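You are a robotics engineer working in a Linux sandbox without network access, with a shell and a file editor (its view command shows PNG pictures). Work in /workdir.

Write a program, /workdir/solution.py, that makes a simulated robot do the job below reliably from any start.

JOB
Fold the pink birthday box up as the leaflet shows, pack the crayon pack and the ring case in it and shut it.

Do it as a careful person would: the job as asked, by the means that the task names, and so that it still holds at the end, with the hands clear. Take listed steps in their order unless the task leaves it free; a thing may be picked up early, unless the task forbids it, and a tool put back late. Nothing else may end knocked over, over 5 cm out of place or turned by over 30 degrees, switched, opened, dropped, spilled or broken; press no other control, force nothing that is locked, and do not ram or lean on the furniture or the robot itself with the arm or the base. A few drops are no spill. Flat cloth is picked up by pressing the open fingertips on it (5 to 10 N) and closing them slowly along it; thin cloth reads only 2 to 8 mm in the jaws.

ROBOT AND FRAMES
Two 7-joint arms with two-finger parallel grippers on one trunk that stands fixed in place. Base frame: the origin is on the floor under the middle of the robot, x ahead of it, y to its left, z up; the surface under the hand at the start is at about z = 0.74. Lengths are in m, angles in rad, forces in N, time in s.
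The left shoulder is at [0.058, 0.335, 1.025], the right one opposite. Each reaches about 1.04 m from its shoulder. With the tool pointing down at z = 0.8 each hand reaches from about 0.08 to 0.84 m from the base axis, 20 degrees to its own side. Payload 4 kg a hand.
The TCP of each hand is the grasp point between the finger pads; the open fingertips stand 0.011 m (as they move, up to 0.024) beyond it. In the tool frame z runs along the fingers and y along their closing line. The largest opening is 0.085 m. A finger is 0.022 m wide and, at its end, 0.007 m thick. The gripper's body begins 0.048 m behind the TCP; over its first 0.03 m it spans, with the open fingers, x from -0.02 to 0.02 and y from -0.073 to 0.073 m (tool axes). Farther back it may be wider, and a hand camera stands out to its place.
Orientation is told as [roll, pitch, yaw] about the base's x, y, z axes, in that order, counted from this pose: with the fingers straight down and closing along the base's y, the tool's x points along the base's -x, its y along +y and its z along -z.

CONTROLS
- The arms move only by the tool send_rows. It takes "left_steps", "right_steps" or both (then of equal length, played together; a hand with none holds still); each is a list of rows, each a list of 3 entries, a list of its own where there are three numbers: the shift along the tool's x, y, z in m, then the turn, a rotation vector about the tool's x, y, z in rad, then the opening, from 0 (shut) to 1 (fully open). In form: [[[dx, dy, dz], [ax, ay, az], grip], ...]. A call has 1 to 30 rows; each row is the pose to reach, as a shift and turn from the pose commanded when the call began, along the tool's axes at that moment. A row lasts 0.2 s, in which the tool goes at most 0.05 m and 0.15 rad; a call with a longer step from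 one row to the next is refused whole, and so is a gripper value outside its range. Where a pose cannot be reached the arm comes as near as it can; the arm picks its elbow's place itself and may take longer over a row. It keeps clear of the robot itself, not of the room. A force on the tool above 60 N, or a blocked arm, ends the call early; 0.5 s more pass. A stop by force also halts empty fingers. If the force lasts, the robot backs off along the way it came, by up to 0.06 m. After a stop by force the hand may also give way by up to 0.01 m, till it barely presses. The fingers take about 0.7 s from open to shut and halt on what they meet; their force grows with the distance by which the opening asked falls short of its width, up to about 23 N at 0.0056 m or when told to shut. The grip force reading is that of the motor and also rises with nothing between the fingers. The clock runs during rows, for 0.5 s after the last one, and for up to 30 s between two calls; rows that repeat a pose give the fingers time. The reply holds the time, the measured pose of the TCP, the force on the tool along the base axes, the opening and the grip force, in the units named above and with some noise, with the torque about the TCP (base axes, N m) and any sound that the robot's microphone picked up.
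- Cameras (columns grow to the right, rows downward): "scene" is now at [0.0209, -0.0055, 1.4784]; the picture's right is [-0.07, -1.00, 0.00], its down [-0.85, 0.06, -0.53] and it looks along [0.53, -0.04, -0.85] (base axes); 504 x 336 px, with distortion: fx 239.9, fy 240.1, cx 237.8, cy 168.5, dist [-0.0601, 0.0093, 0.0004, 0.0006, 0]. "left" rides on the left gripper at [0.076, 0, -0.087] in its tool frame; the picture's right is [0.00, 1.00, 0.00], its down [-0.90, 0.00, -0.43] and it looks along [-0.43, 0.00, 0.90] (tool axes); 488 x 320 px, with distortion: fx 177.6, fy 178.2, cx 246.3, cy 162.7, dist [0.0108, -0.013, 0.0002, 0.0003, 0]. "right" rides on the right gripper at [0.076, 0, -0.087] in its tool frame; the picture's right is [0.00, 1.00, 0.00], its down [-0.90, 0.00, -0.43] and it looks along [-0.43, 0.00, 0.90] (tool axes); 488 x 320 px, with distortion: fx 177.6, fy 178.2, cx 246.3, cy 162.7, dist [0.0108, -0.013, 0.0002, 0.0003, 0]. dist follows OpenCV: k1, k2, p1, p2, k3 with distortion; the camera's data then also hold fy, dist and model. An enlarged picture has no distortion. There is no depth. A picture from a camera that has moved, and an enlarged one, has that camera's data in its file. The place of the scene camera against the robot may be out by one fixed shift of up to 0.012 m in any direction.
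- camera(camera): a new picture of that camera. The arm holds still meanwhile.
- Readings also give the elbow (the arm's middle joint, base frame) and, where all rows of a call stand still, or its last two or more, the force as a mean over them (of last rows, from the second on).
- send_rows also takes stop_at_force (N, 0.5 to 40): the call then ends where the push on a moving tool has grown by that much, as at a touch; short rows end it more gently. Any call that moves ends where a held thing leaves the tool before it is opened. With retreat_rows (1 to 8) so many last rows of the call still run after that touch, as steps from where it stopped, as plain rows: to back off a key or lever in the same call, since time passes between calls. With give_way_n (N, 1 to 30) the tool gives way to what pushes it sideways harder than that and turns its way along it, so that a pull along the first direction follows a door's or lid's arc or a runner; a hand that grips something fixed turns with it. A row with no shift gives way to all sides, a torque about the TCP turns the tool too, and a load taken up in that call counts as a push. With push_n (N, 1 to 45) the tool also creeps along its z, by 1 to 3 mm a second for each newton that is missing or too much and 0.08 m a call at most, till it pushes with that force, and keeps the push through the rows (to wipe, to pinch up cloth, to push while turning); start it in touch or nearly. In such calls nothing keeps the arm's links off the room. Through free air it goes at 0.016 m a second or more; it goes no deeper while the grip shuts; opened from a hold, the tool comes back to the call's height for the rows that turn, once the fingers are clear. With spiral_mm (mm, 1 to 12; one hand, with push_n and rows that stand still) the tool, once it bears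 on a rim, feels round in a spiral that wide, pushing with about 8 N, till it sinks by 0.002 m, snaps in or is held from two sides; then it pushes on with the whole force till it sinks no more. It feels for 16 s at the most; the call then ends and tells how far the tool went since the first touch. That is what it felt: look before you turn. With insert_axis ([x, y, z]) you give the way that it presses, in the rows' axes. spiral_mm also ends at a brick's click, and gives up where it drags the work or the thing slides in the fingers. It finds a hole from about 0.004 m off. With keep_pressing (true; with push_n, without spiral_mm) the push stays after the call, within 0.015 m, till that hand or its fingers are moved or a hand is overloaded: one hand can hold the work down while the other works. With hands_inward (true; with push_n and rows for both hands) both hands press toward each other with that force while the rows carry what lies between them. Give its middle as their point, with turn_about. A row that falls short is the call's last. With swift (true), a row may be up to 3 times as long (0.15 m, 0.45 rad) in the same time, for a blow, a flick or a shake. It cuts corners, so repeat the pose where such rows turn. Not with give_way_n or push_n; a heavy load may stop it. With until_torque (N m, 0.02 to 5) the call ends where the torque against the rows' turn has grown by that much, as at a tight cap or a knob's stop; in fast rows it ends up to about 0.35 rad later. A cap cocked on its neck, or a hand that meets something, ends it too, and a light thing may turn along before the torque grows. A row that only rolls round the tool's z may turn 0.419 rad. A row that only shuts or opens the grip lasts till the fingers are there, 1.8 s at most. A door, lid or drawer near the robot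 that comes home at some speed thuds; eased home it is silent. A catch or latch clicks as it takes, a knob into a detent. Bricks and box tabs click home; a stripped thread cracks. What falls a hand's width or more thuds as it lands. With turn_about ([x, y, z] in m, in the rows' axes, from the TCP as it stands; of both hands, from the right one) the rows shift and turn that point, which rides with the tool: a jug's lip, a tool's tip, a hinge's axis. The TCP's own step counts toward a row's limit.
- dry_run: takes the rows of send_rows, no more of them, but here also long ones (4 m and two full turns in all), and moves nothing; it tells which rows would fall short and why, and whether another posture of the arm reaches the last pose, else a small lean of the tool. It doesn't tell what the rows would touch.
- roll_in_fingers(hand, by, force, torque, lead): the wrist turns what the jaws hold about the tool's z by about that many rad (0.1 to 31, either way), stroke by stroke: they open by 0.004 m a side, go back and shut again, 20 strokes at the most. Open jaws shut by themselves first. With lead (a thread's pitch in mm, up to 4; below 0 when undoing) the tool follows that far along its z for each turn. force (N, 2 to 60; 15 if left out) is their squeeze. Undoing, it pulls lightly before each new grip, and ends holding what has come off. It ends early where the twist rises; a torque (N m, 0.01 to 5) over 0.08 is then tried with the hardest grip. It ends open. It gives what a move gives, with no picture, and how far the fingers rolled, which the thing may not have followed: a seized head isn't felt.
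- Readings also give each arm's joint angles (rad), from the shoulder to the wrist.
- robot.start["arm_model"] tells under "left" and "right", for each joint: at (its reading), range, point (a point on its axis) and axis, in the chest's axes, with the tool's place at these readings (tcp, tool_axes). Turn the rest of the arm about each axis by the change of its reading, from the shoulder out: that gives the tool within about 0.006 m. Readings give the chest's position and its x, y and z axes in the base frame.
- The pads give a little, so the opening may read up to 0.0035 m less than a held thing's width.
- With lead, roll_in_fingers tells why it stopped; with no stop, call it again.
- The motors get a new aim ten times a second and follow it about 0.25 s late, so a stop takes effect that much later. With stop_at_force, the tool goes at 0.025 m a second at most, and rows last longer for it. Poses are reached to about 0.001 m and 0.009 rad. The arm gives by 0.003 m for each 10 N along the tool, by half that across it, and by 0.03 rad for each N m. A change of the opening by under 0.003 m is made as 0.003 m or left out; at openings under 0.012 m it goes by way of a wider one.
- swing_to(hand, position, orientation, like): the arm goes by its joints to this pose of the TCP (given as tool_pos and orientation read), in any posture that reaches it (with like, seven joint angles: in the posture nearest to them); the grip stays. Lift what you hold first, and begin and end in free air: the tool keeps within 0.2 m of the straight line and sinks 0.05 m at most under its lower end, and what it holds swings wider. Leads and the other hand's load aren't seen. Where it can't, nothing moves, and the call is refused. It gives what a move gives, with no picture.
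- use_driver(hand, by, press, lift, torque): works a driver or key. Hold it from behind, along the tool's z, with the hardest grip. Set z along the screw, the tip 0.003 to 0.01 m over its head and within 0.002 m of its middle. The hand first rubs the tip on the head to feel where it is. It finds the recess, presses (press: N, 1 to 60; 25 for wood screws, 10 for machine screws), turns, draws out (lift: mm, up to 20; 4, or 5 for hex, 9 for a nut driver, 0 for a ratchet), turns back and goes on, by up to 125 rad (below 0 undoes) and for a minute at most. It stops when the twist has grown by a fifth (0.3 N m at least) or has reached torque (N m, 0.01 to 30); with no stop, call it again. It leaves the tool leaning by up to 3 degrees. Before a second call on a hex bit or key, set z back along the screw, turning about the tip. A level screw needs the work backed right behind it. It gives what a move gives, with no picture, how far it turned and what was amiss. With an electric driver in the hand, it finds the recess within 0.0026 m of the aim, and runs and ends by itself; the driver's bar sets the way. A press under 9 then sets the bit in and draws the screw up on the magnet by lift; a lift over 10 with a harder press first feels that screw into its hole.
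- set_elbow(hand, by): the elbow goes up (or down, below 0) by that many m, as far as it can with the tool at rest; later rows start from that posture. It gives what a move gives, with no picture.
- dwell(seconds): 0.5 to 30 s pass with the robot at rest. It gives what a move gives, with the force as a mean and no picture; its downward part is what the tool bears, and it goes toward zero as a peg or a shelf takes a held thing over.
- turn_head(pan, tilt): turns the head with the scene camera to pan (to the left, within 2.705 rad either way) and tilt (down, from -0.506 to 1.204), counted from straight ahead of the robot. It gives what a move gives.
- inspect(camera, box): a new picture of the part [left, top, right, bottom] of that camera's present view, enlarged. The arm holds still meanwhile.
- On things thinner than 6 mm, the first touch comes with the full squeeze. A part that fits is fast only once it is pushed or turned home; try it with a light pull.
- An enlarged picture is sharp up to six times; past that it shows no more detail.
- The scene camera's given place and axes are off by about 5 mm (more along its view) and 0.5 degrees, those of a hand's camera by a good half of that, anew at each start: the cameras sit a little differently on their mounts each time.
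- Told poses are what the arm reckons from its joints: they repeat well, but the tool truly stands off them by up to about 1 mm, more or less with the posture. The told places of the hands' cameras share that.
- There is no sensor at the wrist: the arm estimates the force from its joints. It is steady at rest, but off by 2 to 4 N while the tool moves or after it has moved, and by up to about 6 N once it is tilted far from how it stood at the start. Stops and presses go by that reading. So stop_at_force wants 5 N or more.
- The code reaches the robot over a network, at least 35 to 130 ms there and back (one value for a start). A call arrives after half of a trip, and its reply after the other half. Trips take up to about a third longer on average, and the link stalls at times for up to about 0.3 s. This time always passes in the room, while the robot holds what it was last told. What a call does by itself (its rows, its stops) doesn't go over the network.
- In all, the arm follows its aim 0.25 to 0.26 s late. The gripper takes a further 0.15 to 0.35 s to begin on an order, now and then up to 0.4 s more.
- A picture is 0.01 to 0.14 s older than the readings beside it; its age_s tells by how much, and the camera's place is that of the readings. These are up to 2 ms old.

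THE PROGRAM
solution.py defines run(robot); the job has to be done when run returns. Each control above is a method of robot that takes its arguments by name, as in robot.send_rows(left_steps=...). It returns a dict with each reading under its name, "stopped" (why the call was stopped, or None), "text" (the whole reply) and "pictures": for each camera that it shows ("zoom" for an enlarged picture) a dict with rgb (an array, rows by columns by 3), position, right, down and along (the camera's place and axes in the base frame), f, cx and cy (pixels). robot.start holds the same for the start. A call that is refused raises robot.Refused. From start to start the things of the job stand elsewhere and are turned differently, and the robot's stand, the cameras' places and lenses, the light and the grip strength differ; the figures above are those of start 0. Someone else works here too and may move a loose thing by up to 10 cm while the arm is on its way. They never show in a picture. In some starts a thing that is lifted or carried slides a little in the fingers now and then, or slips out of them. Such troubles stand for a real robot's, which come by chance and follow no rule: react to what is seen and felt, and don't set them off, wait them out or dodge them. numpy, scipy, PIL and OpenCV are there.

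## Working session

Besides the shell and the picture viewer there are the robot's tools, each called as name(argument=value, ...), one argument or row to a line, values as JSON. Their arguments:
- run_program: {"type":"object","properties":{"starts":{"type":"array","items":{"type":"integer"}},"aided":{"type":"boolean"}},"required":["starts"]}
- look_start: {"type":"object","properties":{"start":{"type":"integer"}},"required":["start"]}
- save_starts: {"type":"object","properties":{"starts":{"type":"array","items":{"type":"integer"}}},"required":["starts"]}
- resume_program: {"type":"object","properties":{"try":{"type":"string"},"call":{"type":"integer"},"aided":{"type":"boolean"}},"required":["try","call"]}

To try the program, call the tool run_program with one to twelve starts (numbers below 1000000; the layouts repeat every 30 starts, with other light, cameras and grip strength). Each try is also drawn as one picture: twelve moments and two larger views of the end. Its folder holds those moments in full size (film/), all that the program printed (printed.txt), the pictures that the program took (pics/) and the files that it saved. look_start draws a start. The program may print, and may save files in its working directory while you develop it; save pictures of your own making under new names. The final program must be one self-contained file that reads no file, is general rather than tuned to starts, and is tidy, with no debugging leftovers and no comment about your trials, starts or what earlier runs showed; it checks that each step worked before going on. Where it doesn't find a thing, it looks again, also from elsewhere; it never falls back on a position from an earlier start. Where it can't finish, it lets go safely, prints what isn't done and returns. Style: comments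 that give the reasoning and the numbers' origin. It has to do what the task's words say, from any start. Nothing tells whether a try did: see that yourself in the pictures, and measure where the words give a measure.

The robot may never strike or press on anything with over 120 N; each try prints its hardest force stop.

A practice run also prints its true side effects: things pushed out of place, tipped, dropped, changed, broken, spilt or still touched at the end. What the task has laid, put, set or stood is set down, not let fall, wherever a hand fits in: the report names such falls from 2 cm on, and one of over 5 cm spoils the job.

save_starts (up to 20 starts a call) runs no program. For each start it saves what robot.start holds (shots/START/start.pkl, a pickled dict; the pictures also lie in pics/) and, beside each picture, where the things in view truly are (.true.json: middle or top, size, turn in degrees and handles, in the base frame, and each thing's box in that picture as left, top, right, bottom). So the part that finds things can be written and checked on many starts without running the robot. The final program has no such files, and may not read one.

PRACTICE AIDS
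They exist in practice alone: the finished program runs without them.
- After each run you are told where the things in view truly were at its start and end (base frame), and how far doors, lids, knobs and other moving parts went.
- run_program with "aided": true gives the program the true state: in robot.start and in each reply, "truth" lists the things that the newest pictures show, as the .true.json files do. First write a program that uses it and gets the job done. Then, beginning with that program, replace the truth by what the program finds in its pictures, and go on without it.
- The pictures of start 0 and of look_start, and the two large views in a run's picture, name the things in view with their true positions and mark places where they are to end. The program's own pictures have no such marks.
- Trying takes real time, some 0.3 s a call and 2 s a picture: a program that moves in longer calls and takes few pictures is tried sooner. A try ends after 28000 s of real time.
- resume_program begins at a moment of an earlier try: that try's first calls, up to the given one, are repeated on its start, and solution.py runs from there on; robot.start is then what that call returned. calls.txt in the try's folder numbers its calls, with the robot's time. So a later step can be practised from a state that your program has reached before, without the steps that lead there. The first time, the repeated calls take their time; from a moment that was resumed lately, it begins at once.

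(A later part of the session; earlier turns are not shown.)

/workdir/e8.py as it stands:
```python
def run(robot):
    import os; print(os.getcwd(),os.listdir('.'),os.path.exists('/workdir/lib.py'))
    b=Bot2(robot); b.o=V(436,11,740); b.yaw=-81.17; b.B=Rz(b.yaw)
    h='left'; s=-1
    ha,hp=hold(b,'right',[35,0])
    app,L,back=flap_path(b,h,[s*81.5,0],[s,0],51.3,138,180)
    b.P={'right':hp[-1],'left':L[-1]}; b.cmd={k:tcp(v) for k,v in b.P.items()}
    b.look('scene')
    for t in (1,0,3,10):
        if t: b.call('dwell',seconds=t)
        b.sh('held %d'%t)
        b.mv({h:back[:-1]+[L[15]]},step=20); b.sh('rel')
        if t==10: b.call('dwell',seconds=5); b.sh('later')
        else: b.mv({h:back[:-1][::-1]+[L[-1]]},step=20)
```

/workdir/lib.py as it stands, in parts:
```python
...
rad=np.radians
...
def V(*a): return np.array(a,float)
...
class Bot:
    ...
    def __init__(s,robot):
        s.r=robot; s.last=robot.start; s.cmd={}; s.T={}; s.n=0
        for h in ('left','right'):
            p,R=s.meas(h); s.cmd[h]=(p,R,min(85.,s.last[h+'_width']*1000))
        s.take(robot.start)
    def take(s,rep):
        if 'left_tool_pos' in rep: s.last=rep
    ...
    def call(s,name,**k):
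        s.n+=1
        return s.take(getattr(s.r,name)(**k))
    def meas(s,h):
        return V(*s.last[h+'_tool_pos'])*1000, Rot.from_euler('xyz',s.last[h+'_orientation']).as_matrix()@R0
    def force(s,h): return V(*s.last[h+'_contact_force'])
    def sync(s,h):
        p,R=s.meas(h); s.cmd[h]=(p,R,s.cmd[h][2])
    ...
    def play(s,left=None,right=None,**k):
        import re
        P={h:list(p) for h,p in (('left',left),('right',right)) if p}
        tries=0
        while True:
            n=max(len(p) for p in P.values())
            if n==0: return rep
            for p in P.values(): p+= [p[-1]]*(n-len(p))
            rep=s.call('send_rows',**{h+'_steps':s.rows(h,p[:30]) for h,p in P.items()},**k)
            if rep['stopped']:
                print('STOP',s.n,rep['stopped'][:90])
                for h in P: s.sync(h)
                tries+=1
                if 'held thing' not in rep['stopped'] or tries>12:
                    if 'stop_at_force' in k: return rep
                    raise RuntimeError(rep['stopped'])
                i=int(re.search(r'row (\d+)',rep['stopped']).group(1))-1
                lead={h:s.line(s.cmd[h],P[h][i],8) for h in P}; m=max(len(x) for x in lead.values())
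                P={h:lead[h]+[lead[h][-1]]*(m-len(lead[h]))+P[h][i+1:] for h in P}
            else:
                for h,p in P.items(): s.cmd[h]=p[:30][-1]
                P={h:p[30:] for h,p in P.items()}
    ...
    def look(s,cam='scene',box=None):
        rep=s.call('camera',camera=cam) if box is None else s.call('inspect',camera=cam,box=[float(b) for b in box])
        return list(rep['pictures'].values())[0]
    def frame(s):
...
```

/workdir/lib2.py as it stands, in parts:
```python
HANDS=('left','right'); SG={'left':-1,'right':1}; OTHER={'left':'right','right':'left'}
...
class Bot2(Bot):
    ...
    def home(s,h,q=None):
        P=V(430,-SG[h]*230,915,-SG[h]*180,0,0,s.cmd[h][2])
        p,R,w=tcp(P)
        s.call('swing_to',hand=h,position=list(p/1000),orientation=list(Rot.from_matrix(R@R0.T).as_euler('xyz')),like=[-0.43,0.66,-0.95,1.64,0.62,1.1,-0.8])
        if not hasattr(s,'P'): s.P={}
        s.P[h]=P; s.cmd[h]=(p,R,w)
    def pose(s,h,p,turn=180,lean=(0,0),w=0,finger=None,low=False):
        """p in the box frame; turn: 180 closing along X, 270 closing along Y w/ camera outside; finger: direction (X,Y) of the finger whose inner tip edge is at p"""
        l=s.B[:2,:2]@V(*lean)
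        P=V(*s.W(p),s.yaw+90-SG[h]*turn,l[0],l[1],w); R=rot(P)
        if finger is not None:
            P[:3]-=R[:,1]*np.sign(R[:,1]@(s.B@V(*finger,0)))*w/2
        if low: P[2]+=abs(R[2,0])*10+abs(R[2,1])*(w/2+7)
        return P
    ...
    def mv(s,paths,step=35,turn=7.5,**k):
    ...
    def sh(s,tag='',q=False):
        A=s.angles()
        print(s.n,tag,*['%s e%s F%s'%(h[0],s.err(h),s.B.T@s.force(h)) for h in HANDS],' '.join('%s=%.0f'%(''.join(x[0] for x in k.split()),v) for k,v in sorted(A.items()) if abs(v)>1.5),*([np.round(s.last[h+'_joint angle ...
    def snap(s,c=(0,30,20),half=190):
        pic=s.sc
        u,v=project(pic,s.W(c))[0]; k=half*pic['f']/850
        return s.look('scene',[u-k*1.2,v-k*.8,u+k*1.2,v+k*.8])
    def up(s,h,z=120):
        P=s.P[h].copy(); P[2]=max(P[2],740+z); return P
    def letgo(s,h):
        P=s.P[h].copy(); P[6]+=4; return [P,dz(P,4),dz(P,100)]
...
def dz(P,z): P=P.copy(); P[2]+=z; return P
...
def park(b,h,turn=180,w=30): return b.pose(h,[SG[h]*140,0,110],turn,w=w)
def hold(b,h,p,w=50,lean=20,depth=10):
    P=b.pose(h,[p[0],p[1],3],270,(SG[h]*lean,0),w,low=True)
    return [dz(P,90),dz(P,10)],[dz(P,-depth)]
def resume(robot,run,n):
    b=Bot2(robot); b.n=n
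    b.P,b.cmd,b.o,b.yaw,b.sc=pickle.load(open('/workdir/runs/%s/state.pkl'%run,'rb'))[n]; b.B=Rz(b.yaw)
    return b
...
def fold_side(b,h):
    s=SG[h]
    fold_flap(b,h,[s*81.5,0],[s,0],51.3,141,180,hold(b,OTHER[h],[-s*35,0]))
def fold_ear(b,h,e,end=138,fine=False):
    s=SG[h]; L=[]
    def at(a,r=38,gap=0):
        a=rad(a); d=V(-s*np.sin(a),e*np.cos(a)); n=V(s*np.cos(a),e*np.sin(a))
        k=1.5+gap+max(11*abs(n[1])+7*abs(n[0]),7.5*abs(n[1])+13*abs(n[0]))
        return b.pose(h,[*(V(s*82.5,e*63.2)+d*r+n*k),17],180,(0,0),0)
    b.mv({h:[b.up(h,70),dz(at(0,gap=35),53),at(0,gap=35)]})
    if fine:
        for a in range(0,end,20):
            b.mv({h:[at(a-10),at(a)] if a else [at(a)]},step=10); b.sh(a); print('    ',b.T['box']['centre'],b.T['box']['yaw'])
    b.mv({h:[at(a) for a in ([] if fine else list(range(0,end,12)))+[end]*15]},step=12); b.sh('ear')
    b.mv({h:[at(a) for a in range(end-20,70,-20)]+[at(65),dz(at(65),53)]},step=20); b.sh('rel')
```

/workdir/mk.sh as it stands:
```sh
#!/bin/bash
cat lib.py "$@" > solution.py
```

```bash
cd /workdir && python3 - <<'EOF'
s=open('lib2.py').read()
s=s.replace("51.3,141,180,hold","51.3,158,180,hold").replace("def fold_ear(b,h,e,end=138,","def fold_ear(b,h,e,end=160,")
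s=s.replace("[at(a) for a in range(end-20,70,-20)]+[at(65),dz(at(65),53)]","[at(a) for a in range(end-20,85,-20)]+[at(78),dz(at(78),53)]")
open('lib2.py','w').write(s)
EOF
cat > front.py <<'EOF'
def chain(t1,t2,r,n=0.,share=.5):
    "Y,z of the point at r along the inner wall and n off its outer face side"
    d=lambda a:V(-np.cos(rad(a)),np.sin(rad(a)))
    a=t1+t2
    return V(-66.5,1.5)+51.1*d(t1)+6.8*d(t1+t2*share)+r*d(a)+n*V(-np.sin(rad(a)),-np.cos(rad(a)))
def front1(b,h='right',X=6):
    o=OTHER[h]; out=V(0,-1); hp=hold(b,o,[SG[o]*20,28],w=8,lean=24,depth=14)
    def yz(y,z,w=85,lean=3.5): return b.pose(h,[X,y,z],270,out*lean,w,finger=out)
    def at(t1,t2,r,w=85,n=1.5,lean=3.5,z0=0,share=.5):
        y,z=chain(t1,t2,r,n,share)
        return yz(y,z+z0,w,lean)
    A=at(0,0,48.6+7,z0=-1.2)
    b.mv({o:hp[0],h:[dz(A,90),dz(A,12)]}); b.mv({o:hp[1],h:[A,A]},step=7)
    b.mv({h:[at(0,0,42.6,z0=-1.2)]},step=5); b.sh('bite')
    b.mv({h:[at(0,a,42.6) for a in (2,5,9,14,20,27,35,43)]+[yz(-147,35),yz(-137,37),yz(-126,36)]},step=8); b.sh('up')
    b.mv({h:[yz(-126,26,w,0) for w in np.linspace(85,8,14)]+[yz(-123.5,26,0,0)]*4},step=8); b.sh('pinch'); print(b.last[h+'_width'])
    b.mv({h:[at(a,90-a,20,0,0,0,share=.2) for a in range(10,91,10)]+[yz(-63,79,0,0)]},step=10); b.sh('raised')
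    b.call('dwell',seconds=3); b.sh('held')
    P=b.P[h].copy(); P[6]=12
    b.mv({h:[P]*3+[at(90,5,24,w,lean=0,share=.2) for w in (20,28,36,44)]+[at(90,20,30,44,lean=0,share=.2)]},step=10); b.sh('open')
    for t in (45,65,85,100,115):
        r=b.mv({h:[at(90,u,30,44,lean=0,share=.2) for u in (t-8,t)]},step=8); b.sh(t)
        if b.force(h)[2]>25: break
    b.call('dwell',seconds=3); b.sh('held')
    b.snap()
    b.mv({h:[at(*t,30,44,lean=0,share=.2) for t in ((90,90),(80,70),(60,60),(40,50))]},step=15); b.sh('rel')
def front2(b,h='right',X=6):
    def two(L,w,lean):
        return b.pose(h,[X,*L],270,(0,-lean),w,finger=(0,1))
    def outer(p,w,lean):
        return two(V(*p)-7*V(np.cos(rad(lean)),np.sin(rad(lean))),w,lean)
    w=36; l=20
    b.mv({h:[b.up(h,115),outer((-125,115),w,l),outer((-125,72),w,l)]}); b.sh('behind',1)
    for t in ((50,65,26),(70,70,26),(85,80,26),(90,90,30)):
        b.mv({h:[outer(chain(*t,1.5,.2),w,l)]},step=10); b.sh(t)
    b.snap()
    for tot,w,l in ((180,32,15),(195,32,12),(210,31,8),(225,28,4),(240,22,0),(255,16,0),(268,10,0),(270,0,0)):
        L=chain(90,tot-90,26,1.5)
        if w==0: L=V(-63.1,L[1])
        r=b.mv({h:[two(L,w,l)]*3},step=10); b.sh(tot); print('   w',b.last[h+'_width'],[v for k,v in r.items() if 'sound' in k])
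        if b.force(h)[2]>35: break
    b.snap()
    P=b.P[h].copy(); P[6]=25
    b.mv({h:[P]*3+[dz(P,80)]},step=15); b.sh('rel'); b.snap()
EOF
cat > e9.py <<'EOF'
def run(robot):
    b=resume(robot,'014_start21',4); b.snap() if 0 else None
EOF
sed -n 1,8p runs/014_start21/calls.txt
cat > e9.py <<'EOF'
def run(robot):
    b=Bot2(robot); b.frame()
    b.call('turn_head',pan=0,tilt=1.03)
    for h in HANDS: b.home(h)
    b.sc=b.look('scene'); b.frame(); print(b.o,b.yaw)
    for h in ('right','left'):
        fold_side(b,h); o=OTHER[h]
        if h=='left': break
        b.mv({o:b.letgo(o)+[park(b,o,180)],h:[b.up(h,100),park(b,h,270)]}); b.frame(); print(b.o,b.yaw)
    b.frame(); print(b.o,b.yaw)
    for e in(-1,1): fold_ear(b,'left',e)
    b.mv({'left':[b.up('left',100),park(b,'left',270)],'right':b.letgo('right')+[park(b,'right',180,0)]}); b.frame(); print(b.o,b.yaw)
    ha,hp=hold(b,'left',[-35,0],w=40)
    b.mv({'left':ha+hp},step=15)
    for e in(-1,1): fold_ear(b,'right',e)
    b.mv({'right':[b.up('right',100),park(b,'right',270)],'left':b.letgo('left')}); b.frame(); print(b.o,b.yaw)
    b.snap(); b.sh()
    front1(b); b.frame(); print(b.o,b.yaw)
    front2(b); b.frame(); print(b.o,b.yaw)
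EOF
./mk.sh lib2.py front.py e9.py
```

```text
1 1.1 s turn_head
2 11.2 s swing_to
3 20.9 s swing_to
4 20.9 s camera
5 24.9 s send_rows
6 26.1 s send_rows
7 27.2 s send_rows
8 29.4 s send_rows
```

run_program(
  starts=[21],
  aided=true,
)

```text
start 21: the program ran to its end; ended at 176 s after 73 calls; force stops 0; side effects: party box is still touched; picture: runs/020_start21/film.png
truly, at the start (base frame, m): pink birthday box middle [0.436, 0.011, 0.741], turned -81.0 degrees; crayon pack middle [0.588, -0.187, 0.748], turned 174.0 degrees; pink birthday box inside top [0.438, 0.012, 0.743], turned -81.0 degrees; ring case middle [0.516, 0.233, 0.753], turned -3.0 degrees; pink birthday box right side middle [0.453, -0.094, 0.741], turned to -0.0 degrees (shut 90.0, open 0.0); pink birthday box right front ear middle [0.362, -0.109, 0.741], turned to -0.0 degrees (shut 90.0, open 0.0); pink birthday box left side middle [0.42, 0.117, 0.741], turned to -0.0 degrees (shut 90.0, open 0.0); pink birthday box right back ear middle [0.544, -0.08, 0.741], turned to 0.0 degrees (shut 90.0, open 0.0); pink birthday box left back ear middle [0.51, 0.132, 0.741], turned to 0.0 degrees (shut 90.0, open 0.0); pink birthday box left front ear middle [0.328, 0.103, 0.741], turned to -0.0 degrees (shut 90.0, open 0.0); pink birthday box front wall middle [0.345, -0.003, 0.741], turned to -0.0 degrees (shut 90.0, open 0.0); pink birthday box wall top middle [0.317, -0.008, 0.741], turned to -0.0 degrees (shut 90.0, open 0.0); pink birthday box back wall middle [0.528, 0.026, 0.741], turned to -0.0 degrees (shut 90.0, open 0.0); pink birthday box inner wall middle [0.289, -0.012, 0.741], turned to -0.0 degrees (shut 90.0, open 0.0); pink birthday box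 right lid wing middle [0.632, -0.055, 0.741], turned to 0.0 degrees (shut 90.0, open 0.0); pink birthday box left lid wing middle [0.601, 0.135, 0.741], turned to 0.0 degrees (shut 90.0, open 0.0)
truly, at the end (base frame, m): pink birthday box middle [0.456, 0.015, 0.741], turned -79.0 degrees; crayon pack middle [0.588, -0.187, 0.748], turned 174.0 degrees; pink birthday box inside top [0.458, 0.016, 0.743], turned -79.0 degrees; ring case middle [0.516, 0.233, 0.753], turned -3.0 degrees; pink birthday box left back ear middle [0.514, 0.088, 0.773], turned to 74.6 degrees (shut 90.0, open 0.0); pink birthday box left side middle [0.44, 0.101, 0.766], turned to 77.0 degrees (shut 90.0, open 0.0); pink birthday box back wall middle [0.547, 0.033, 0.742], turned to 0.1 degrees (shut 90.0, open 0.0); pink birthday box left front ear middle [0.383, 0.061, 0.773], turned to 89.2 degrees (shut 90.0, open 0.0); pink birthday box right back ear middle [0.529, -0.032, 0.773], turned to 90.6 degrees (shut 90.0, open 0.0); pink birthday box right front ear middle [0.404, -0.055, 0.774], turned to 87.5 degrees (shut 90.0, open 0.0); pink birthday box front wall middle [0.365, -0.002, 0.742], turned to 0.4 degrees (shut 90.0, open 0.0); pink birthday box right side middle [0.472, -0.071, 0.766], turned to 75.1 degrees (shut 90.0, open 0.0); pink birthday box wall top middle [0.337, -0.007, 0.742], turned to -0.4 degrees (shut 90.0, open 0.0); pink birthday box inner wall middle [0.309, -0.012, 0.742], turned to -0.4 degrees (shut 90.0, open 0.0); pink birthday box lid middle [0.632, 0.049, 0.742], turned to -0.1 degrees (shut 90.0, open 0.0); pink birthday box left lid wing middle [0.617, 0.144, 0.742], turned to 0.1 degrees (shut 90.0, open 0.0)
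truly, parts that move: pink birthday box right side turns from 90 (shut) to 0 (open) degrees: -0 at the start, -0 to 148.6 on the way, 75.1 at the end; pink birthday box right front ear turns from 90 (shut) to 0 (open) degrees: -0 at the start, -35.1 to 154.4 on the way, 87.5 at the end; pink birthday box left side turns from 90 (shut) to 0 (open) degrees: -0 at the start, -0 to 151.3 on the way, 77 at the end; pink birthday box right back ear turns from 90 (shut) to 0 (open) degrees: 0 at the start, -35.1 to 160.1 on the way, 90.6 at the end; pink birthday box left back ear turns from 90 (shut) to 0 (open) degrees: 0 at the start, -45.9 to 156.4 on the way, 74.6 at the end; pink birthday box left front ear turns from 90 (shut) to 0 (open) degrees: -0 at the start, -45.9 to 157.8 on the way, 89.2 at the end; pink birthday box front wall turns from 90 (shut) to 0 (open) degrees: -0 at the start, -0 to 0.4 on the way, 0.4 at the end; pink birthday box wall top turns from 90 (shut) to 0 (open) degrees: -0 at the start, -0.5 to 1.4 on the way, -0.4 at the end
=88 rs=75
52 100 l e[ 1.8  3.  13.9] F[-1.7  0.6 10.1] r e[ 0.2 -0.   0.3] F[-0.3  0.8  1.8] lbe=75 lfe=89 ls=77 rbe=91 rfe=88 rs=75
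53 115 l e[ 1.8  3.  13.9] F[-1.7  0.5 10.2] r e[-0.  -0.3 -0.8] F[0.1 1.3 1.1] lbe=75 lfe=89 ls=77 rbe=91 rfe=88 rs=75
54 held l e[ 1.9  2.9 13.9] F[-1.6  0.5 10.1] r e[-0.1 -0.2 -0.3] F[0.1 1.3 1. ] lbe=75 lfe=89 ls=77 rbe=91 rfe=88 rs=75
56 rel l e[ 1.9  2.9 13.9] F[-1.7  0.4 10.1] r e[ 0.3 -0.4 -0.1] F[-0.2  2.5  1.1] lbe=75 lfe=89 ls=77 rbe=91 rfe=88 rs=75
[456.  16. 740.] -79.44481856705121
57 behind l e[ 1.9  2.8 13.9] F[-1.4  0.5 10.1] r e[ 0.1 -0.1  0.1] F[-0.1  0.5  2.1] lbe=75 lfe=89 ls=77 rbe=91 rfe=88 rs=75 [ 0.1  0.8 -0.5  2.  -0.2  0.2 -1.9] [ 1.3  0.5  0.3  2.2  0.6  0.3 -3. ]
58 (50, 65, 26) l e[ 1.9  2.8 13.9] F[-1.6  0.4 10.3] r e[-0.3  0.2 -0.7] F[ 0.7 -0.1  2.1] lbe=75 lfe=89 ls=77 rbe=91 rfe=88 rs=75
59 (70, 70, 26) l e[ 1.9  2.8 13.9] F[-1.3  0.6 10. ] r e[ 0.8  0.5 -0.2] F[0.2 0.4 1.5] lbe=75 lfe=89 ls=77 rbe=91 rfe=88 rs=75
60 (85, 80, 26) l e[ 1.9  2.8 13.9] F[-1.5  0.4 10.2] r e[-0.  -0.1 -0. ] F[ 0.4 -0.1  2.4] lbe=75 lfe=89 ls=77 rbe=91 rfe=88 rs=75
61 (90, 90, 30) l e[ 1.9  2.8 13.9] F[-1.4  0.5 10.2] r e[0.2 0.4 0.5] F[0.  0.  1.7] lbe=75 lfe=89 ls=77 rbe=91 rfe=88 rs=75
63 180 l e[ 2.   2.8 13.9] F[-1.4  0.5 10.1] r e[0.7 0.3 0.3] F[-0.2  0.  -0.6] lbe=75 lfe=89 ls=77 rbe=91 rfe=88 rs=75
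   w 0.0317 []
64 195 l e[ 2.   2.8 13.9] F[-1.4  0.5 10.1] r e[-0.2 -0.2  0.3] F[0.1 0.3 0.9] lbe=75 lfe=89 ls=77 rbe=91 rfe=88 rs=75
   w 0.0317 []
65 210 l e[ 2.   2.8 13.9] F[-1.5  0.4 10.1] r e[-0.2  0.4  0. ] F[-0.9 -0.8  1.3] lbe=75 lfe=89 ls=77 rbe=91 rfe=88 rs=75
   w 0.0317 []
66 225 l e[ 2.   2.8 13.9] F[-1.5  0.4 10.2] r e[ 0.5 -0.3 -0.3] F[-0.8  1.2  1.1] lbe=75 lfe=89 ls=77 rbe=91 rfe=88 rs=75
   w 0.0277 []
67 240 l e[ 2.   2.8 13.9] F[-1.4  0.5 10.2] r e[-0.1  0.3 -0.5] F[-0.2  1.4  1. ] lbe=75 lfe=89 ls=77 rbe=91 rfe=88 rs=75
   w 0.0215 []
68 255 l e[ 2.   2.8 13.9] F[-1.4  0.4 10.2] r e[-0.4  0.3 -0.1] F[-0.7  1.5  0.5] lbe=75 lfe=89 ls=77 rbe=91 rfe=88 rs=75
   w 0.0155 []
69 268 l e[ 2.   2.8 13.9] F[-1.5  0.4 10.2] r e[-0.2  0.2  0.2] F[0.3 1.  1.3] lbe=75 lfe=89 ls=77 rbe=91 rfe=88 rs=75
   w 0.0096 []
70 270 l e[ 2.   2.8 13.9] F[-1.5  0.4 10.2] r e[-0.4 -0.2 -0.4] F[-0.   1.   2.2] lbe=75 lfe=89 ls=77 rbe=91 rfe=88 rs=75
   w 0.0 []
72 rel l e[ 1.9  2.7 13.9] F[-1.4  0.4 10. ] r e[0.2 0.6 0.2] F[-1.1  0.5  0. ] lbe=75 lfe=89 ls=77 rbe=91 rfe=88 rs=75
[456.  15. 740.] -79.44481856705121
```

```bash
cd /workdir && head -n 38 runs/020_start21/printed.txt | cut -c1-170
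```

```text
[436.  11. 740.] -81.17362904577209
7 bite l e[0.4 0.5 9.6] F[-3.7 -1.8 22.1] r e[ 3.8 -0.1  0.6] F[5.9 0.1 3.3] 
8 lift l e[0.4 0.5 9.6] F[-3.9 -1.9 22.2] r e[ 5.4 -0.2 -0.3] F[8.2 1.1 1.4] rs=37
10 bent l e[0.2 0.5 9.6] F[-3.8 -1.8 22. ] r e[ 2.  -0.3  4.5] F[ 5.1 -1.8 11.9] rbe=-35 rfe=-35 rs=149
11 rel l e[0.3 0.5 9.6] F[-3.7 -1.8 22.1] r e[ 0.5 -0.5  0.2] F[-1.4 -0.8 -0.4] rbe=-14 rfe=-14 rs=85
[437.  12. 740.] -81.17362904577209
15 bite l e[-4.8 -0.7  0.6] F[-7.2 -1.8  5.2] r e[-0.5  0.8  9.6] F[ 2.3 -2.8 19.7] rbe=-14 rfe=-14 rs=85
16 lift l e[-5.6 -0.7 -0.5] F[-9.4 -1.3  3.2] r e[-0.5  0.8  9.6] F[ 2.6 -2.9 19.9] ls=37 rbe=-14 rfe=-14 rs=85
18 bent l e[-0.5 -0.3  3.7] F[-4.7 -1.6 10.1] r e[-0.3  0.9  9.6] F[ 2.4 -2.8 19.9] lbe=-46 lfe=-46 ls=151 rbe=-14 rfe=-14 rs=85
19 rel l e[-0.7 -0.6 -0.1] F[-1.5 -0.2  0.8] r e[-0.4  0.9  9.6] F[ 2.3 -2.9 20.1] lbe=-20 lfe=-20 ls=86 rbe=-14 rfe=-14 rs=85
[437.  11. 740.] -81.17362904577209
22 ear l e[ 0.3 -0.3  0.1] F[ 0.2 -2.4  0.9] r e[2.9 5.  9.1] F[ 4.8 -0.  18.2] lbe=-20 lfe=158 ls=78 rbe=-14 rfe=-14 rs=85
23 rel l e[-0.3 -0.3  0.9] F[ 0.3 -0.7  0.7] r e[2.7 5.  9.1] F[ 4.9 -0.  18.5] lbe=-20 lfe=90 ls=77 rbe=-14 rfe=-14 rs=85
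26 ear l e[ 0.2 -0.6  0.2] F[-0.6 -0.3  1.3] r e[2.2 4.8 9.1] F[ 4.2 -0.2 18.6] lbe=156 lfe=90 ls=77 rbe=-14 rfe=-14 rs=85
27 rel l e[0.3 0.1 0.1] F[-1.   0.6  0. ] r e[2.1 4.8 9.1] F[ 4.  -0.2 18.5] lbe=89 lfe=90 ls=76 rbe=-14 rfe=-14 rs=85
[440.   9. 740.] -79.38034472384487
STOP 30 stopped in row 1 (left hand): the held thing left the tool; the commanded pose is now the 
33 ear l e[ 1.3  0.7 10. ] F[-1.7  0.3  5.1] r e[-0.1 -0.1  0.4] F[-1.3  0.8  1.1] lbe=89 lfe=89 ls=76 rbe=-14 rfe=154 rs=76
34 rel l e[ 1.4  0.7 10. ] F[-1.6  0.4  5.2] r e[0.7 0.  0.5] F[-0.6 -0.1  0.2] lbe=89 lfe=89 ls=76 rbe=-14 rfe=88 rs=76
37 ear l e[1.4 0.2 9.9] F[-1.7 -0.3  5.3] r e[-0.2 -0.1 -0.4] F[-2.   0.8  0.7] lbe=89 lfe=89 ls=76 rbe=160 rfe=88 rs=75
38 rel l e[1.4 0.2 9.9] F[-1.6 -0.3  5.5] r e[ 0.1 -0.1  0.5] F[-0.3  0.5 -0.9] lbe=89 lfe=89 ls=76 rbe=91 rfe=88 rs=75
[444.  14. 740.] -79.78913230892209
40  l e[0.4 0.  9.3] F[-0.7 -1.   0.7] r e[0.5 0.1 0.4] F[-1.4  0.3 -0.2] lbe=89 lfe=89 ls=76 rbe=91 rfe=88 rs=75
43 bite l e[ 1.6  0.5 14. ] F[-2.  -1.3 10.4] r e[-0.1 -4.8  0.7] F[-0.7 -7.   5.9] lbe=75 lfe=89 ls=77 rbe=91 rfe=88 rs=75
44 up l e[ 1.7  3.1 13.9] F[-1.9  0.6 10.2] r e[-0.1  0.3 -0.7] F[-1.1 -0.1  0. ] lbe=75 lfe=89 ls=77 rbe=91 rfe=88 rs=75
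45 pinch l e[ 1.7  3.1 13.9] F[-1.9  0.6 10.1] r e[-0.2 -0.2  0.3] F[-1.4  0.9  0.4] lbe=75 lfe=89 ls=77 rbe=91 rfe=88 rs=75
0.0
46 raised l e[ 1.7  3.1 13.9] F[-1.7  0.5 10. ] r e[ 0.2 -0.4 -0.2] F[-0.4 -1.8  0.1] lbe=75 lfe=89 ls=77 rbe=91 rfe=88 rs=75
47 held l e[ 1.8  3.  13.9] F[-1.7  0.6 10.1] r e[ 0.1 -0.4  0.1] F[-0.4 -1.8  0.1] lbe=75 lfe=89 ls=77 rbe=91 rfe=88 rs=75
48 open l e[ 1.8  3.  13.9] F[-1.6  0.6 10. ] r e[ 0.4 -0.  -0.6] F[-1.2 -1.4  0.5] lbe=75 lfe=89 ls=77 rbe=91 rfe=88 rs=75
49 45 l e[ 1.8  3.  13.9] F[-1.9  0.4 10.3] r e[-0.5 -0.3 -0.4] F[-0.4  0.6  1.4] lbe=75 lfe=89 ls=77 rbe=91 rfe=88 rs=75
50 65 l e[ 1.8  3.  13.9] F[-1.9  0.4 10.4] r e[0.5 0.3 0.1] F[-0.5 -0.7  2.1] lbe=75 lfe=89 ls=77 rbe=91 rfe=88 rs=75
51 85 l e[ 1.8  3.  13.9] F[-1.6  0.5 10.2] r e[ 0.1  0.5 -0.6] F[-1. -0.  1.] lbe=75 lfe=89 ls=77 rbe=91 rfe=88 rs=75
52 100 l e[ 1.8  3.  13.9] F[-1.7  0.6 10.1] r e[ 0.2 -0.   0.3] F[-0.3  0.8  1.8] lbe=75 lfe=89 ls=77 rbe=91 rfe=88 rs=75
53 115 l e[ 1.8  3.  13.9] F[-1.7  0.5 10.2] r e[-0.  -0.3 -0.8] F[0.1 1.3 1.1] lbe=75 lfe=89 ls=77 rbe=91 rfe=88 rs=75
54 held l e[ 1.9  2.9 13.9] F[-1.6  0.5 10.1] r e[-0.1 -0.2 -0.3] F[0.1 1.3 1. ] lbe=75 lfe=89 ls=77 rbe=91 rfe=88 rs=75
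56 rel l e[ 1.9  2.9 13.9] F[-1.7  0.4 10.1] r e[ 0.3 -0.4 -0.1] F[-0.2  2.5  1.1] lbe=75 lfe=89 ls=77 rbe=91 rfe=88 rs=75
[456.  16. 740.] -79.44481856705121
```

```bash
cd /workdir && cat >> lib2.py <<'EOF'
def free(b,*hs):
    for h in hs or HANDS:
        p,R=b.meas(h)
        if np.linalg.norm(p-b.cmd[h][0])>1.5:
            print('resync',h,p-b.cmd[h][0]); b.cmd[h]=(p,b.cmd[h][1],b.cmd[h][2])
def square(b):
    at=lambda h,x,z: b.pose(h,[SG[h]*x,0,z],270,(SG[h]*4,0),0)
    b.mv({h:[b.up(h,100),at(h,122,100),at(h,122,38)] for h in HANDS})
    b.mv({h:[at(h,93,38)]*6 for h in HANDS},step=8); b.sh('squeezed')
    b.mv({h:[at(h,110,38),at(h,115,100)] for h in HANDS},step=15); b.sh('square')
EOF
cat > e9.py <<'EOF'
def run(robot):
    b=resume(robot,'020_start21',39); b.snap(); b.frame(); print(b.o,b.yaw); free(b)
    square(b); b.frame(); print(b.o,b.yaw)
    front1(b); b.frame(); print(b.o,b.yaw)
    front2(b); b.frame(); print(b.o,b.yaw)
EOF
sed -i 's/w=8,lean=24,depth=14/w=0,lean=24,depth=14/; s/SG\[o\]\*20,28/SG[o]*10,24/' front.py
./mk.sh lib2.py front.py e9.py
```

```text
(no output)
```

resume_program(
  try="020_start21",
  call=39,
  aided=true,
)

```text
start 21: the program ran to its end; ended at 182 s after 32 calls; force stops 0; side effects: party box is still touched; picture: runs/021_start21/film.png
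truly, at the start (base frame, m): pink birthday box middle [0.436, 0.011, 0.741], turned -81.0 degrees; crayon pack middle [0.588, -0.187, 0.748], turned 174.0 degrees; pink birthday box inside top [0.438, 0.012, 0.743], turned -81.0 degrees; ring case middle [0.516, 0.233, 0.753], turned -3.0 degrees; pink birthday box right side middle [0.453, -0.094, 0.741], turned to -0.0 degrees (shut 90.0, open 0.0); pink birthday box right front ear middle [0.362, -0.109, 0.741], turned to -0.0 degrees (shut 90.0, open 0.0); pink birthday box left side middle [0.42, 0.117, 0.741], turned to -0.0 degrees (shut 90.0, open 0.0); pink birthday box right back ear middle [0.544, -0.08, 0.741], turned to 0.0 degrees (shut 90.0, open 0.0); pink birthday box left back ear middle [0.51, 0.132, 0.741], turned to 0.0 degrees (shut 90.0, open 0.0); pink birthday box left front ear middle [0.328, 0.103, 0.741], turned to -0.0 degrees (shut 90.0, open 0.0); pink birthday box front wall middle [0.345, -0.003, 0.741], turned to -0.0 degrees (shut 90.0, open 0.0); pink birthday box wall top middle [0.317, -0.008, 0.741], turned to -0.0 degrees (shut 90.0, open 0.0); pink birthday box back wall middle [0.528, 0.026, 0.741], turned to -0.0 degrees (shut 90.0, open 0.0); pink birthday box inner wall middle [0.289, -0.012, 0.741], turned to -0.0 degrees (shut 90.0, open 0.0); pink birthday box right lid wing middle [0.632, -0.055, 0.741], turned to 0.0 degrees (shut 90.0, open 0.0); pink birthday box left lid wing middle [0.601, 0.135, 0.741], turned to 0.0 degrees (shut 90.0, open 0.0)
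truly, at the end (base frame, m): pink birthday box middle [0.456, 0.015, 0.741], turned -77.0 degrees; crayon pack middle [0.588, -0.187, 0.748], turned 174.0 degrees; pink birthday box inside top [0.458, 0.016, 0.743], turned -77.0 degrees; ring case middle [0.516, 0.233, 0.753], turned -3.0 degrees; pink birthday box left back ear middle [0.507, 0.082, 0.769], turned to 88.4 degrees (shut 90.0, open 0.0); pink birthday box left side middle [0.438, 0.096, 0.767], turned to 86.5 degrees (shut 90.0, open 0.0); pink birthday box back wall middle [0.546, 0.035, 0.741], turned to 0.0 degrees (shut 90.0, open 0.0); pink birthday box inner wall middle [0.351, -0.008, 0.812], turned to 19.0 degrees (shut 90.0, open 0.0); pink birthday box right back ear middle [0.529, -0.025, 0.769], turned to 90.7 degrees (shut 90.0, open 0.0); pink birthday box left front ear middle [0.382, 0.054, 0.769], turned to 89.6 degrees (shut 90.0, open 0.0); pink birthday box wall top middle [0.358, -0.007, 0.784], turned to 7.6 degrees (shut 90.0, open 0.0); pink birthday box right side middle [0.474, -0.066, 0.767], turned to 85.2 degrees (shut 90.0, open 0.0); pink birthday box front wall middle [0.375, -0.003, 0.761], turned to 51.1 degrees (shut 90.0, open 0.0); pink birthday box right front ear middle [0.405, -0.052, 0.769], turned to 87.8 degrees (shut 90.0, open 0.0); pink birthday box lid middle [0.631, 0.054, 0.742], turned to 0.0 degrees (shut 90.0, open 0.0); pink birthday box left lid wing middle [0.613, 0.148, 0.742], turned to 0.0 degrees (shut 90.0, open 0.0)
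truly, parts that move: pink birthday box right side turns from 90 (shut) to 0 (open) degrees: -0 at the start, -0 to 148.6 on the way, 85.2 at the end; pink birthday box right front ear turns from 90 (shut) to 0 (open) degrees: -0 at the start, -35.1 to 154.4 on the way, 87.8 at the end; pink birthday box left side turns from 90 (shut) to 0 (open) degrees: -0 at the start, -0 to 151.3 on the way, 86.5 at the end; pink birthday box right back ear turns from 90 (shut) to 0 (open) degrees: 0 at the start, -35.1 to 160.1 on the way, 90.7 at the end; pink birthday box left back ear turns from 90 (shut) to 0 (open) degrees: 0 at the start, -45.9 to 156.4 on the way, 88.4 at the end; pink birthday box left front ear turns from 90 (shut) to 0 (open) degrees: -0 at the start, -45.9 to 157.8 on the way, 89.6 at the end; pink birthday box front wall turns from 90 (shut) to 0 (open) degrees: -0 at the start, -0 to 90.6 on the way, 51.1 at the end; pink birthday box wall top turns from 90 (shut) to 0 (open) degrees: -0 at the start, -0 to 18.6 on the way, 7.6 at the end
=87 rbe=91 rfe=88 rs=85 wt=10
52 45 l e[ 2.3  3.3 13.4] F[-3.9 -1.8 26.4] r e[-0.1 -0.5  1.6] F[-0.7 -2.1  4.6] fw=85 iw=33 lbe=88 lfe=89 ls=87 rbe=91 rfe=89 rs=85 wt=13
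53 65 l e[ 2.3  3.4 13.4] F[-3.5 -1.4 26.3] r e[-0.3 -5.   8.5] F[  2.9 -10.5  20.2] fw=86 iw=33 lbe=88 lfe=89 ls=87 rbe=91 rfe=89 rs=85 wt=13
54 85 l e[ 2.4  3.7 13.4] F[-3.8 -0.3 25.3] r e[-0.1 -6.8 18. ] F[  7.6 -19.2  37.9] fw=87 iw=32 lbe=88 lfe=89 ls=87 rbe=91 rfe=89 rs=85 wt=14
55 held l e[ 2.2  4.1 13.4] F[-3.9  0.1 25.1] r e[-0.2 -6.6 17.9] F[  7.3 -18.9  38. ] fw=86 iw=32 lbe=88 lfe=89 ls=87 rbe=91 rfe=89 rs=85 wt=14
57 rel l e[ 2.3  4.  13.4] F[-2.6 -2.1 25.5] r e[ 0.  -0.4  0. ] F[-1.2  2.3  1. ] fw=50 iw=19 lbe=88 lfe=89 ls=87 rbe=91 rfe=88 rs=85 wt=8
[448.  13. 740.] -79.38034472384487
58 behind l e[ 2.3  4.  13.4] F[-2.6 -2.2 25.7] r e[ 0.4 -0.8 -0.1] F[-0.1  1.6  2.6] fw=48 iw=19 lbe=88 lfe=89 ls=87 rbe=91 rfe=88 rs=85 wt=8 [ 0.1  0.8 -0.4  2.  -0.2  0.2 -1.9] [ 1.4  0.5  0.3  2.3  0.6  0.3 -3.1]
59 (50, 65, 26) l e[ 2.4  4.  13.4] F[-2.6 -2.2 26. ] r e[-0.5 -0.2  0.7] F[-0.4 -0.4  1.1] fw=64 iw=20 lbe=88 lfe=89 ls=87 rbe=91 rfe=88 rs=85 wt=8
60 (70, 70, 26) l e[ 2.4  4.  13.4] F[-2.5 -2.1 25.5] r e[ 0.4 -0.4  0.1] F[ 0.3 -1.2  1. ] fw=83 iw=21 lbe=88 lfe=89 ls=87 rbe=91 rfe=89 rs=85 wt=9
61 (85, 80, 26) l e[ 2.4  4.  13.4] F[-2.5 -1.9 25.7] r e[-0.4 -1.2  4.3] F[ 1.  -4.1  9.6] fw=90 iw=25 lbe=88 lfe=90 ls=87 rbe=91 rfe=90 rs=85 wt=12
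62 (90, 90, 30) l e[ 2.4  4.  13.4] F[-2.5 -1.9 25.3] r e[-0.7 -0.8  2.6] F[-1.2 -1.1  6.2] fw=90 iw=25 lbe=88 lfe=90 ls=87 rbe=91 rfe=90 rs=85 wt=12
64 180 l e[ 2.5  4.3 13.4] F[-2.4 -1.1 25.9] r e[-0.1 -3.9  0.8] F[ 1.6 -6.   4.9] fw=91 iw=25 lbe=88 lfe=92 ls=87 rbe=91 rfe=91 rs=85 wt=12
   w 0.0353 []
65 195 l e[ 2.5  4.4 13.3] F[-2.2 -0.3 24.9] r e[-0.3 -5.   7.9] F[  4.1 -12.8  17.6] fw=90 iw=26 lbe=88 lfe=91 ls=87 rbe=91 rfe=90 rs=85 wt=12
   w 0.0353 []
66 210 l e[ 2.4  5.  13.3] F[-2.3 -0.9 24.7] r e[-0.4 -5.6 14.2] F[  7.  -19.   30.3] fw=89 iw=29 lbe=88 lfe=90 ls=87 rbe=91 rfe=90 rs=85 wt=12
   w 0.0347 []
67 225 l e[ 2.3  5.6 13.3] F[-3.  -1.1 24.2] r e[-1.1 -4.6 20.2] F[  7.2 -21.9  43.9] fw=86 iw=33 lbe=88 lfe=90 ls=87 rbe=91 rfe=89 rs=85 wt=12
   w 0.0307 []
STOP 69 stopped in row 7 (right hand): the held thing left the tool; the commanded pose is now the
70 rel l e[ 2.2  6.6 14.2] F[-0.1 -0.2  4.7] r e[ 0.7  0.8 -0.5] F[-0.1  0.7 -0.5] fw=51 iw=19 lbe=88 lfe=90 ls=86 rbe=91 rfe=88 rs=85 wt=8
[456.  15. 740.] -77.24246783912332
```

```bash
cd /workdir && head -n 12 runs/021_start21/printed.txt | cut -c1-170; sed -n 27,34p runs/020_start21/calls.txt; python3 - <<'EOF'
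s=open('/workdir/lib2.py').read()
s=s.replace("def hold(b,h,p,w=50,lean=20,depth=10):\n    P=b.pose(h,[p[0],p[1],3],270,(SG[h]*lean,0),w,low=True)","def hold(b,h,p,w=50,lean=20,depth=10,back=0):\n    P=b.pose(h,[p[0],p[1],3],270,(SG[h]*lean,back),w,low=True)")
open('/workdir/lib2.py','w').write(s)
s=open('/workdir/front.py').read()
s=s.replace("[SG[o]*10,24],w=0,lean=24,depth=14","[SG[o]*0,44],w=0,lean=20,depth=14,back=12")
open('/workdir/front.py','w').write(s)
EOF
cat > e9.py <<'EOF'
def run(robot):
    b=resume(robot,'021_start21',43); b.snap(); b.frame(); print(b.o,b.yaw); free(b)
    front1(b); b.frame(); print(b.o,b.yaw)
    front2(b); b.frame(); print(b.o,b.yaw)
EOF
./mk.sh lib2.py front.py e9.py
```

```text
[444.  14. 740.] -79.78913230892209
resync left [ 0.  -0.4  9.2]
42 squeezed l e[ 0.4  0.4 -0.4] F[-0.6 -0.5  1.2] r e[0.7 0.4 0.2] F[ 0.4 -0.3  0.7] lbe=89 lfe=89 ls=92 rbe=91 rfe=88 rs=90
43 square l e[ 0.2  0.4 -0.9] F[-0.3 -0.6 -0.4] r e[0.3 0.2 0.4] F[-1.3 -0.2  0.7] lbe=89 lfe=89 ls=87 rbe=91 rfe=88 rs=86
[444.  14. 740.] -79.72666935837071
46 bite l e[ 0.9  1.3 13.7] F[-5.8 -4.2 29.1] r e[-0.6 -4.7  0.6] F[-1.6 -7.   4.7] lbe=88 lfe=89 ls=87 rbe=91 rfe=88 rs=85
47 up l e[ 1.6  2.6 13.5] F[-5.2 -3.1 28.1] r e[ 0.1 -1.6 -0.1] F[-0.3 -1.9  1.1] fw=4 iw=60 lbe=88 lfe=89 ls=87 rbe=91 rfe=88 rs=85 wt=19
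48 pinch l e[ 1.7  2.7 13.5] F[-4.7 -2.8 28. ] r e[0.  3.  0.7] F[-1.6  4.8  0.5] fw=9 iw=62 lbe=88 lfe=89 ls=87 rbe=91 rfe=88 rs=85 wt=18
0.0033
49 raised l e[ 2.   3.1 15. ] F[-4.7 -3.1 31.3] r e[ 0.7 -1.5 -0.5] F[-0.3 -4.4 -8.4] bw=2 fw=86 lbe=88 lfe=89 ls=87 rbe=91 rfe=89 rs=85 wt=2
50 held l e[ 2.3  3.4 15.1] F[-4.3 -2.5 30.5] r e[ 1.1 -1.  -0.4] F[ 0.6 -3.8 -8.4] bw=2 fw=86 lbe=88 lfe=89 ls=87 rbe=91 rfe=89 rs=85 wt=2
51 open l e[ 2.3  3.3 13.4] F[-4.  -2.8 27.1] r e[ 0.3 -0.6  0.2] F[ 0.4 -0.4  1. ] fw=81 iw=24 lbe=88 lfe=89 ls=87 rbe=91 rfe=88 rs=85 wt=10
27 83.0 s send_rows
28 88.1 s send_rows
29 92.4 s send_rows
30 93.4 s send_rows
31 95.5 s send_rows
32 102.1 s send_rows
33 103.0 s send_rows
34 105.0 s send_rows
```

```bash
cd /workdir && python3 - <<'EOF'
s=open('/workdir/lib.py').read()
s=s.replace("""                for h in P: s.sync(h)
""","""                for h in ('left','right'):
                    if h not in P: P[h]=[s.cmd[h]]*n
                    s.sync(h)
""")
open('/workdir/lib.py','w').write(s)
EOF
./mk.sh lib2.py front.py e9.py
```

```text
(no output)
```

resume_program(
  try="021_start21",
  call=43,
  aided=true,
)

```text
start 21: the program ran to its end; ended at 184 s after 35 calls; force stops 0; side effects: party box is still touched; picture: runs/022_start21/film.png
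truly, at the start (base frame, m): pink birthday box middle [0.436, 0.011, 0.741], turned -81.0 degrees; crayon pack middle [0.588, -0.187, 0.748], turned 174.0 degrees; pink birthday box inside top [0.438, 0.012, 0.743], turned -81.0 degrees; ring case middle [0.516, 0.233, 0.753], turned -3.0 degrees; pink birthday box right side middle [0.453, -0.094, 0.741], turned to -0.0 degrees (shut 90.0, open 0.0); pink birthday box right front ear middle [0.362, -0.109, 0.741], turned to -0.0 degrees (shut 90.0, open 0.0); pink birthday box left side middle [0.42, 0.117, 0.741], turned to -0.0 degrees (shut 90.0, open 0.0); pink birthday box right back ear middle [0.544, -0.08, 0.741], turned to 0.0 degrees (shut 90.0, open 0.0); pink birthday box left back ear middle [0.51, 0.132, 0.741], turned to 0.0 degrees (shut 90.0, open 0.0); pink birthday box left front ear middle [0.328, 0.103, 0.741], turned to -0.0 degrees (shut 90.0, open 0.0); pink birthday box front wall middle [0.345, -0.003, 0.741], turned to -0.0 degrees (shut 90.0, open 0.0); pink birthday box wall top middle [0.317, -0.008, 0.741], turned to -0.0 degrees (shut 90.0, open 0.0); pink birthday box back wall middle [0.528, 0.026, 0.741], turned to -0.0 degrees (shut 90.0, open 0.0); pink birthday box inner wall middle [0.289, -0.012, 0.741], turned to -0.0 degrees (shut 90.0, open 0.0); pink birthday box right lid wing middle [0.632, -0.055, 0.741], turned to 0.0 degrees (shut 90.0, open 0.0); pink birthday box left lid wing middle [0.601, 0.135, 0.741], turned to 0.0 degrees (shut 90.0, open 0.0)
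truly, at the end (base frame, m): pink birthday box middle [0.447, 0.015, 0.741], turned -79.0 degrees; crayon pack middle [0.588, -0.187, 0.748], turned 174.0 degrees; pink birthday box inside top [0.449, 0.016, 0.743], turned -79.0 degrees; ring case middle [0.516, 0.233, 0.753], turned -3.0 degrees; pink birthday box back wall middle [0.538, 0.033, 0.742], turned to 0.3 degrees (shut 90.0, open 0.0); pink birthday box left back ear middle [0.5, 0.081, 0.769], turned to 88.3 degrees (shut 90.0, open 0.0); pink birthday box right back ear middle [0.519, -0.027, 0.769], turned to 90.8 degrees (shut 90.0, open 0.0); pink birthday box inner wall middle [0.371, 0.001, 0.801], turned to 72.7 degrees (shut 90.0, open 0.0); pink birthday box left side middle [0.432, 0.097, 0.767], turned to 86.7 degrees (shut 90.0, open 0.0); pink birthday box wall top middle [0.35, -0.003, 0.785], turned to 24.5 degrees (shut 90.0, open 0.0); pink birthday box right side middle [0.462, -0.067, 0.767], turned to 85.4 degrees (shut 90.0, open 0.0); pink birthday box front wall middle [0.366, 0.0, 0.762], turned to 52.1 degrees (shut 90.0, open 0.0); pink birthday box right front ear middle [0.394, -0.05, 0.769], turned to 87.8 degrees (shut 90.0, open 0.0); pink birthday box left front ear middle [0.374, 0.056, 0.769], turned to 88.5 degrees (shut 90.0, open 0.0); pink birthday box lid middle [0.623, 0.049, 0.742], turned to -0.3 degrees (shut 90.0, open 0.0); pink birthday box left lid wing middle [0.608, 0.144, 0.742], turned to 0.0 degrees (shut 90.0, open 0.0)
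truly, parts that move: pink birthday box right side turns from 90 (shut) to 0 (open) degrees: -0 at the start, -0 to 89.7 on the way, 85.4 at the end; pink birthday box right front ear turns from 90 (shut) to 0 (open) degrees: -0 at the start, -0 to 90.9 on the way, 87.8 at the end; pink birthday box left side turns from 90 (shut) to 0 (open) degrees: -0 at the start, -0 to 91.9 on the way, 86.7 at the end; pink birthday box right back ear turns from 90 (shut) to 0 (open) degrees: 0 at the start, 0 to 91 on the way, 90.8 at the end; pink birthday box left back ear turns from 90 (shut) to 0 (open) degrees: 0 at the start, 0 to 88.6 on the way, 88.3 at the end; pink birthday box left front ear turns from 90 (shut) to 0 (open) degrees: -0 at the start, -0 to 90.1 on the way, 88.5 at the end; pink birthday box front wall turns from 90 (shut) to 0 (open) degrees: -0 at the start, -0 to 90.6 on the way, 52.1 at the end; pink birthday box wall top turns from 90 (shut) to 0 (open) degrees: -0 at the start, -0 to 51.9 on the way, 24.5 at the end

60 rel l e[ 2.8  3.7 12.4] F[-2.3 -1.9 21.6] r e[ 0.4 -0.4  0.4] F[0.6 0.8 1. ] fw=51 iw=47 lbe=88 lfe=90 ls=87 rbe=91 rfe=88 rs=85 wt=9
[447.  16. 740.] -79.44481856705119
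61 behind l e[ 2.8  3.7 12.4] F[-2.4 -2.1 22.2] r e[-0.1 -0.7  0.2] F[-0.3  1.2  1.4] fw=51 iw=47 lbe=88 lfe=90 ls=87 rbe=91 rfe=88 rs=85 wt=9 [ 0.1  0.9 -0.4  1.6 -0.2  0.6 -2. ] [ 1.4  0.5  0.3  2.2  0.6  0.3 -3. ]
62 (50, 65, 26) l e[ 2.9  3.8 12.4] F[-2.4 -2.1 21.9] r e[ 0.5 -0.3 -0.2] F[-0.2 -0.7  0.9] fw=53 iw=47 lbe=88 lfe=90 ls=87 rbe=91 rfe=88 rs=85 wt=10
63 (70, 70, 26) l e[ 2.9  3.8 12.4] F[-2.4 -2.  22. ] r e[ 0.1 -0.3  0.3] F[-0.8 -1.4  1.8] fw=72 iw=53 lbe=88 lfe=90 ls=87 rbe=91 rfe=88 rs=85 wt=11
64 (85, 80, 26) l e[ 2.9  3.8 12.4] F[-2.3 -2.  21.9] r e[ 0.  -0.5  0.9] F[-0.6 -0.4  3.2] fw=86 iw=63 lbe=88 lfe=90 ls=87 rbe=91 rfe=89 rs=85 wt=14
65 (90, 90, 30) l e[ 2.9  3.8 12.4] F[-2.4 -1.9 22. ] r e[-0.2 -1.2  1.2] F[ 0.3 -0.7  5.1] fw=90 iw=73 lbe=88 lfe=90 ls=87 rbe=91 rfe=91 rs=85 wt=18
67 180 l e[ 2.9  3.8 12.4] F[-2.4 -1.8 21.9] r e[ 0.4 -0.8  0.7] F[ 0.4 -1.3  2.8] fw=90 iw=73 lbe=88 lfe=90 ls=87 rbe=91 rfe=91 rs=85 wt=17
   w 0.032 []
68 195 l e[ 3.   3.7 12.4] F[-2.3 -1.8 21.8] r e[ 0.5 -0.6  1.4] F[-0.5 -1.2  4.9] fw=90 iw=83 lbe=88 lfe=90 ls=87 rbe=91 rfe=91 rs=85 wt=20
   w 0.032 []
69 210 l e[ 3.   3.7 12.4] F[-2.4 -2.  22. ] r e[0.5 0.8 1.5] F[-0.3  0.3  6.1] fw=90 iw=94 lbe=88 lfe=90 ls=87 rbe=91 rfe=91 rs=85 wt=21
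   w 0.0323 []
70 225 l e[ 3.   3.7 12.4] F[-2.3 -1.9 21.9] r e[0.1 1.  1.5] F[-0.6  0.7  5.7] fw=89 iw=109 lbe=88 lfe=90 ls=87 rbe=91 rfe=90 rs=85 wt=21
   w 0.0284 []
71 240 l e[ 3.   3.7 12.4] F[-2.2 -1.8 22. ] r e[-0.2 -0.6  1.9] F[ 0.6 -2.3  8.4] fw=90 iw=127 lbe=88 lfe=90 ls=87 rbe=91 rfe=90 rs=86 wt=20
   w 0.0201 []
STOP 72 stopped in row 2 (right hand): the held thing left the tool; the commanded pose is now the
73 255 l e[ 2.6  3.7 12.1] F[-2.  -0.5 24.5] r e[-0.5  2.   2.6] F[0.2 1.4 5.8] fw=90 iw=127 lbe=88 lfe=90 ls=87 rbe=91 rfe=90 rs=87 wt=25
   w 0.0191 []
74 268 l e[ 2.6  3.7 12.1] F[-2.3 -0.7 25.2] r e[-0.6  2.8  3.8] F[0.  2.7 7.1] fw=90 iw=125 lbe=88 lfe=90 ls=87 rbe=91 rfe=90 rs=87 wt=37
   w 0.0152 []
75 270 l e[ 2.6  3.7 12.1] F[-2.1 -0.6 24.7] r e[-0.2  1.2  2.5] F[0.9 1.1 7. ] fw=91 iw=124 lbe=88 lfe=90 ls=88 rbe=91 rfe=90 rs=87 wt=52
   w 0.0106 []
77 rel l e[ 2.7  3.7 12.1] F[-2.1 -0.7 24.8] r e[0.3 0.3 0.3] F[ 0.3  0.3 -0.6] fw=52 iw=73 lbe=88 lfe=88 ls=87 rbe=91 rfe=88 rs=85 wt=24
[447.  15. 740.] -79.38034472384487
```

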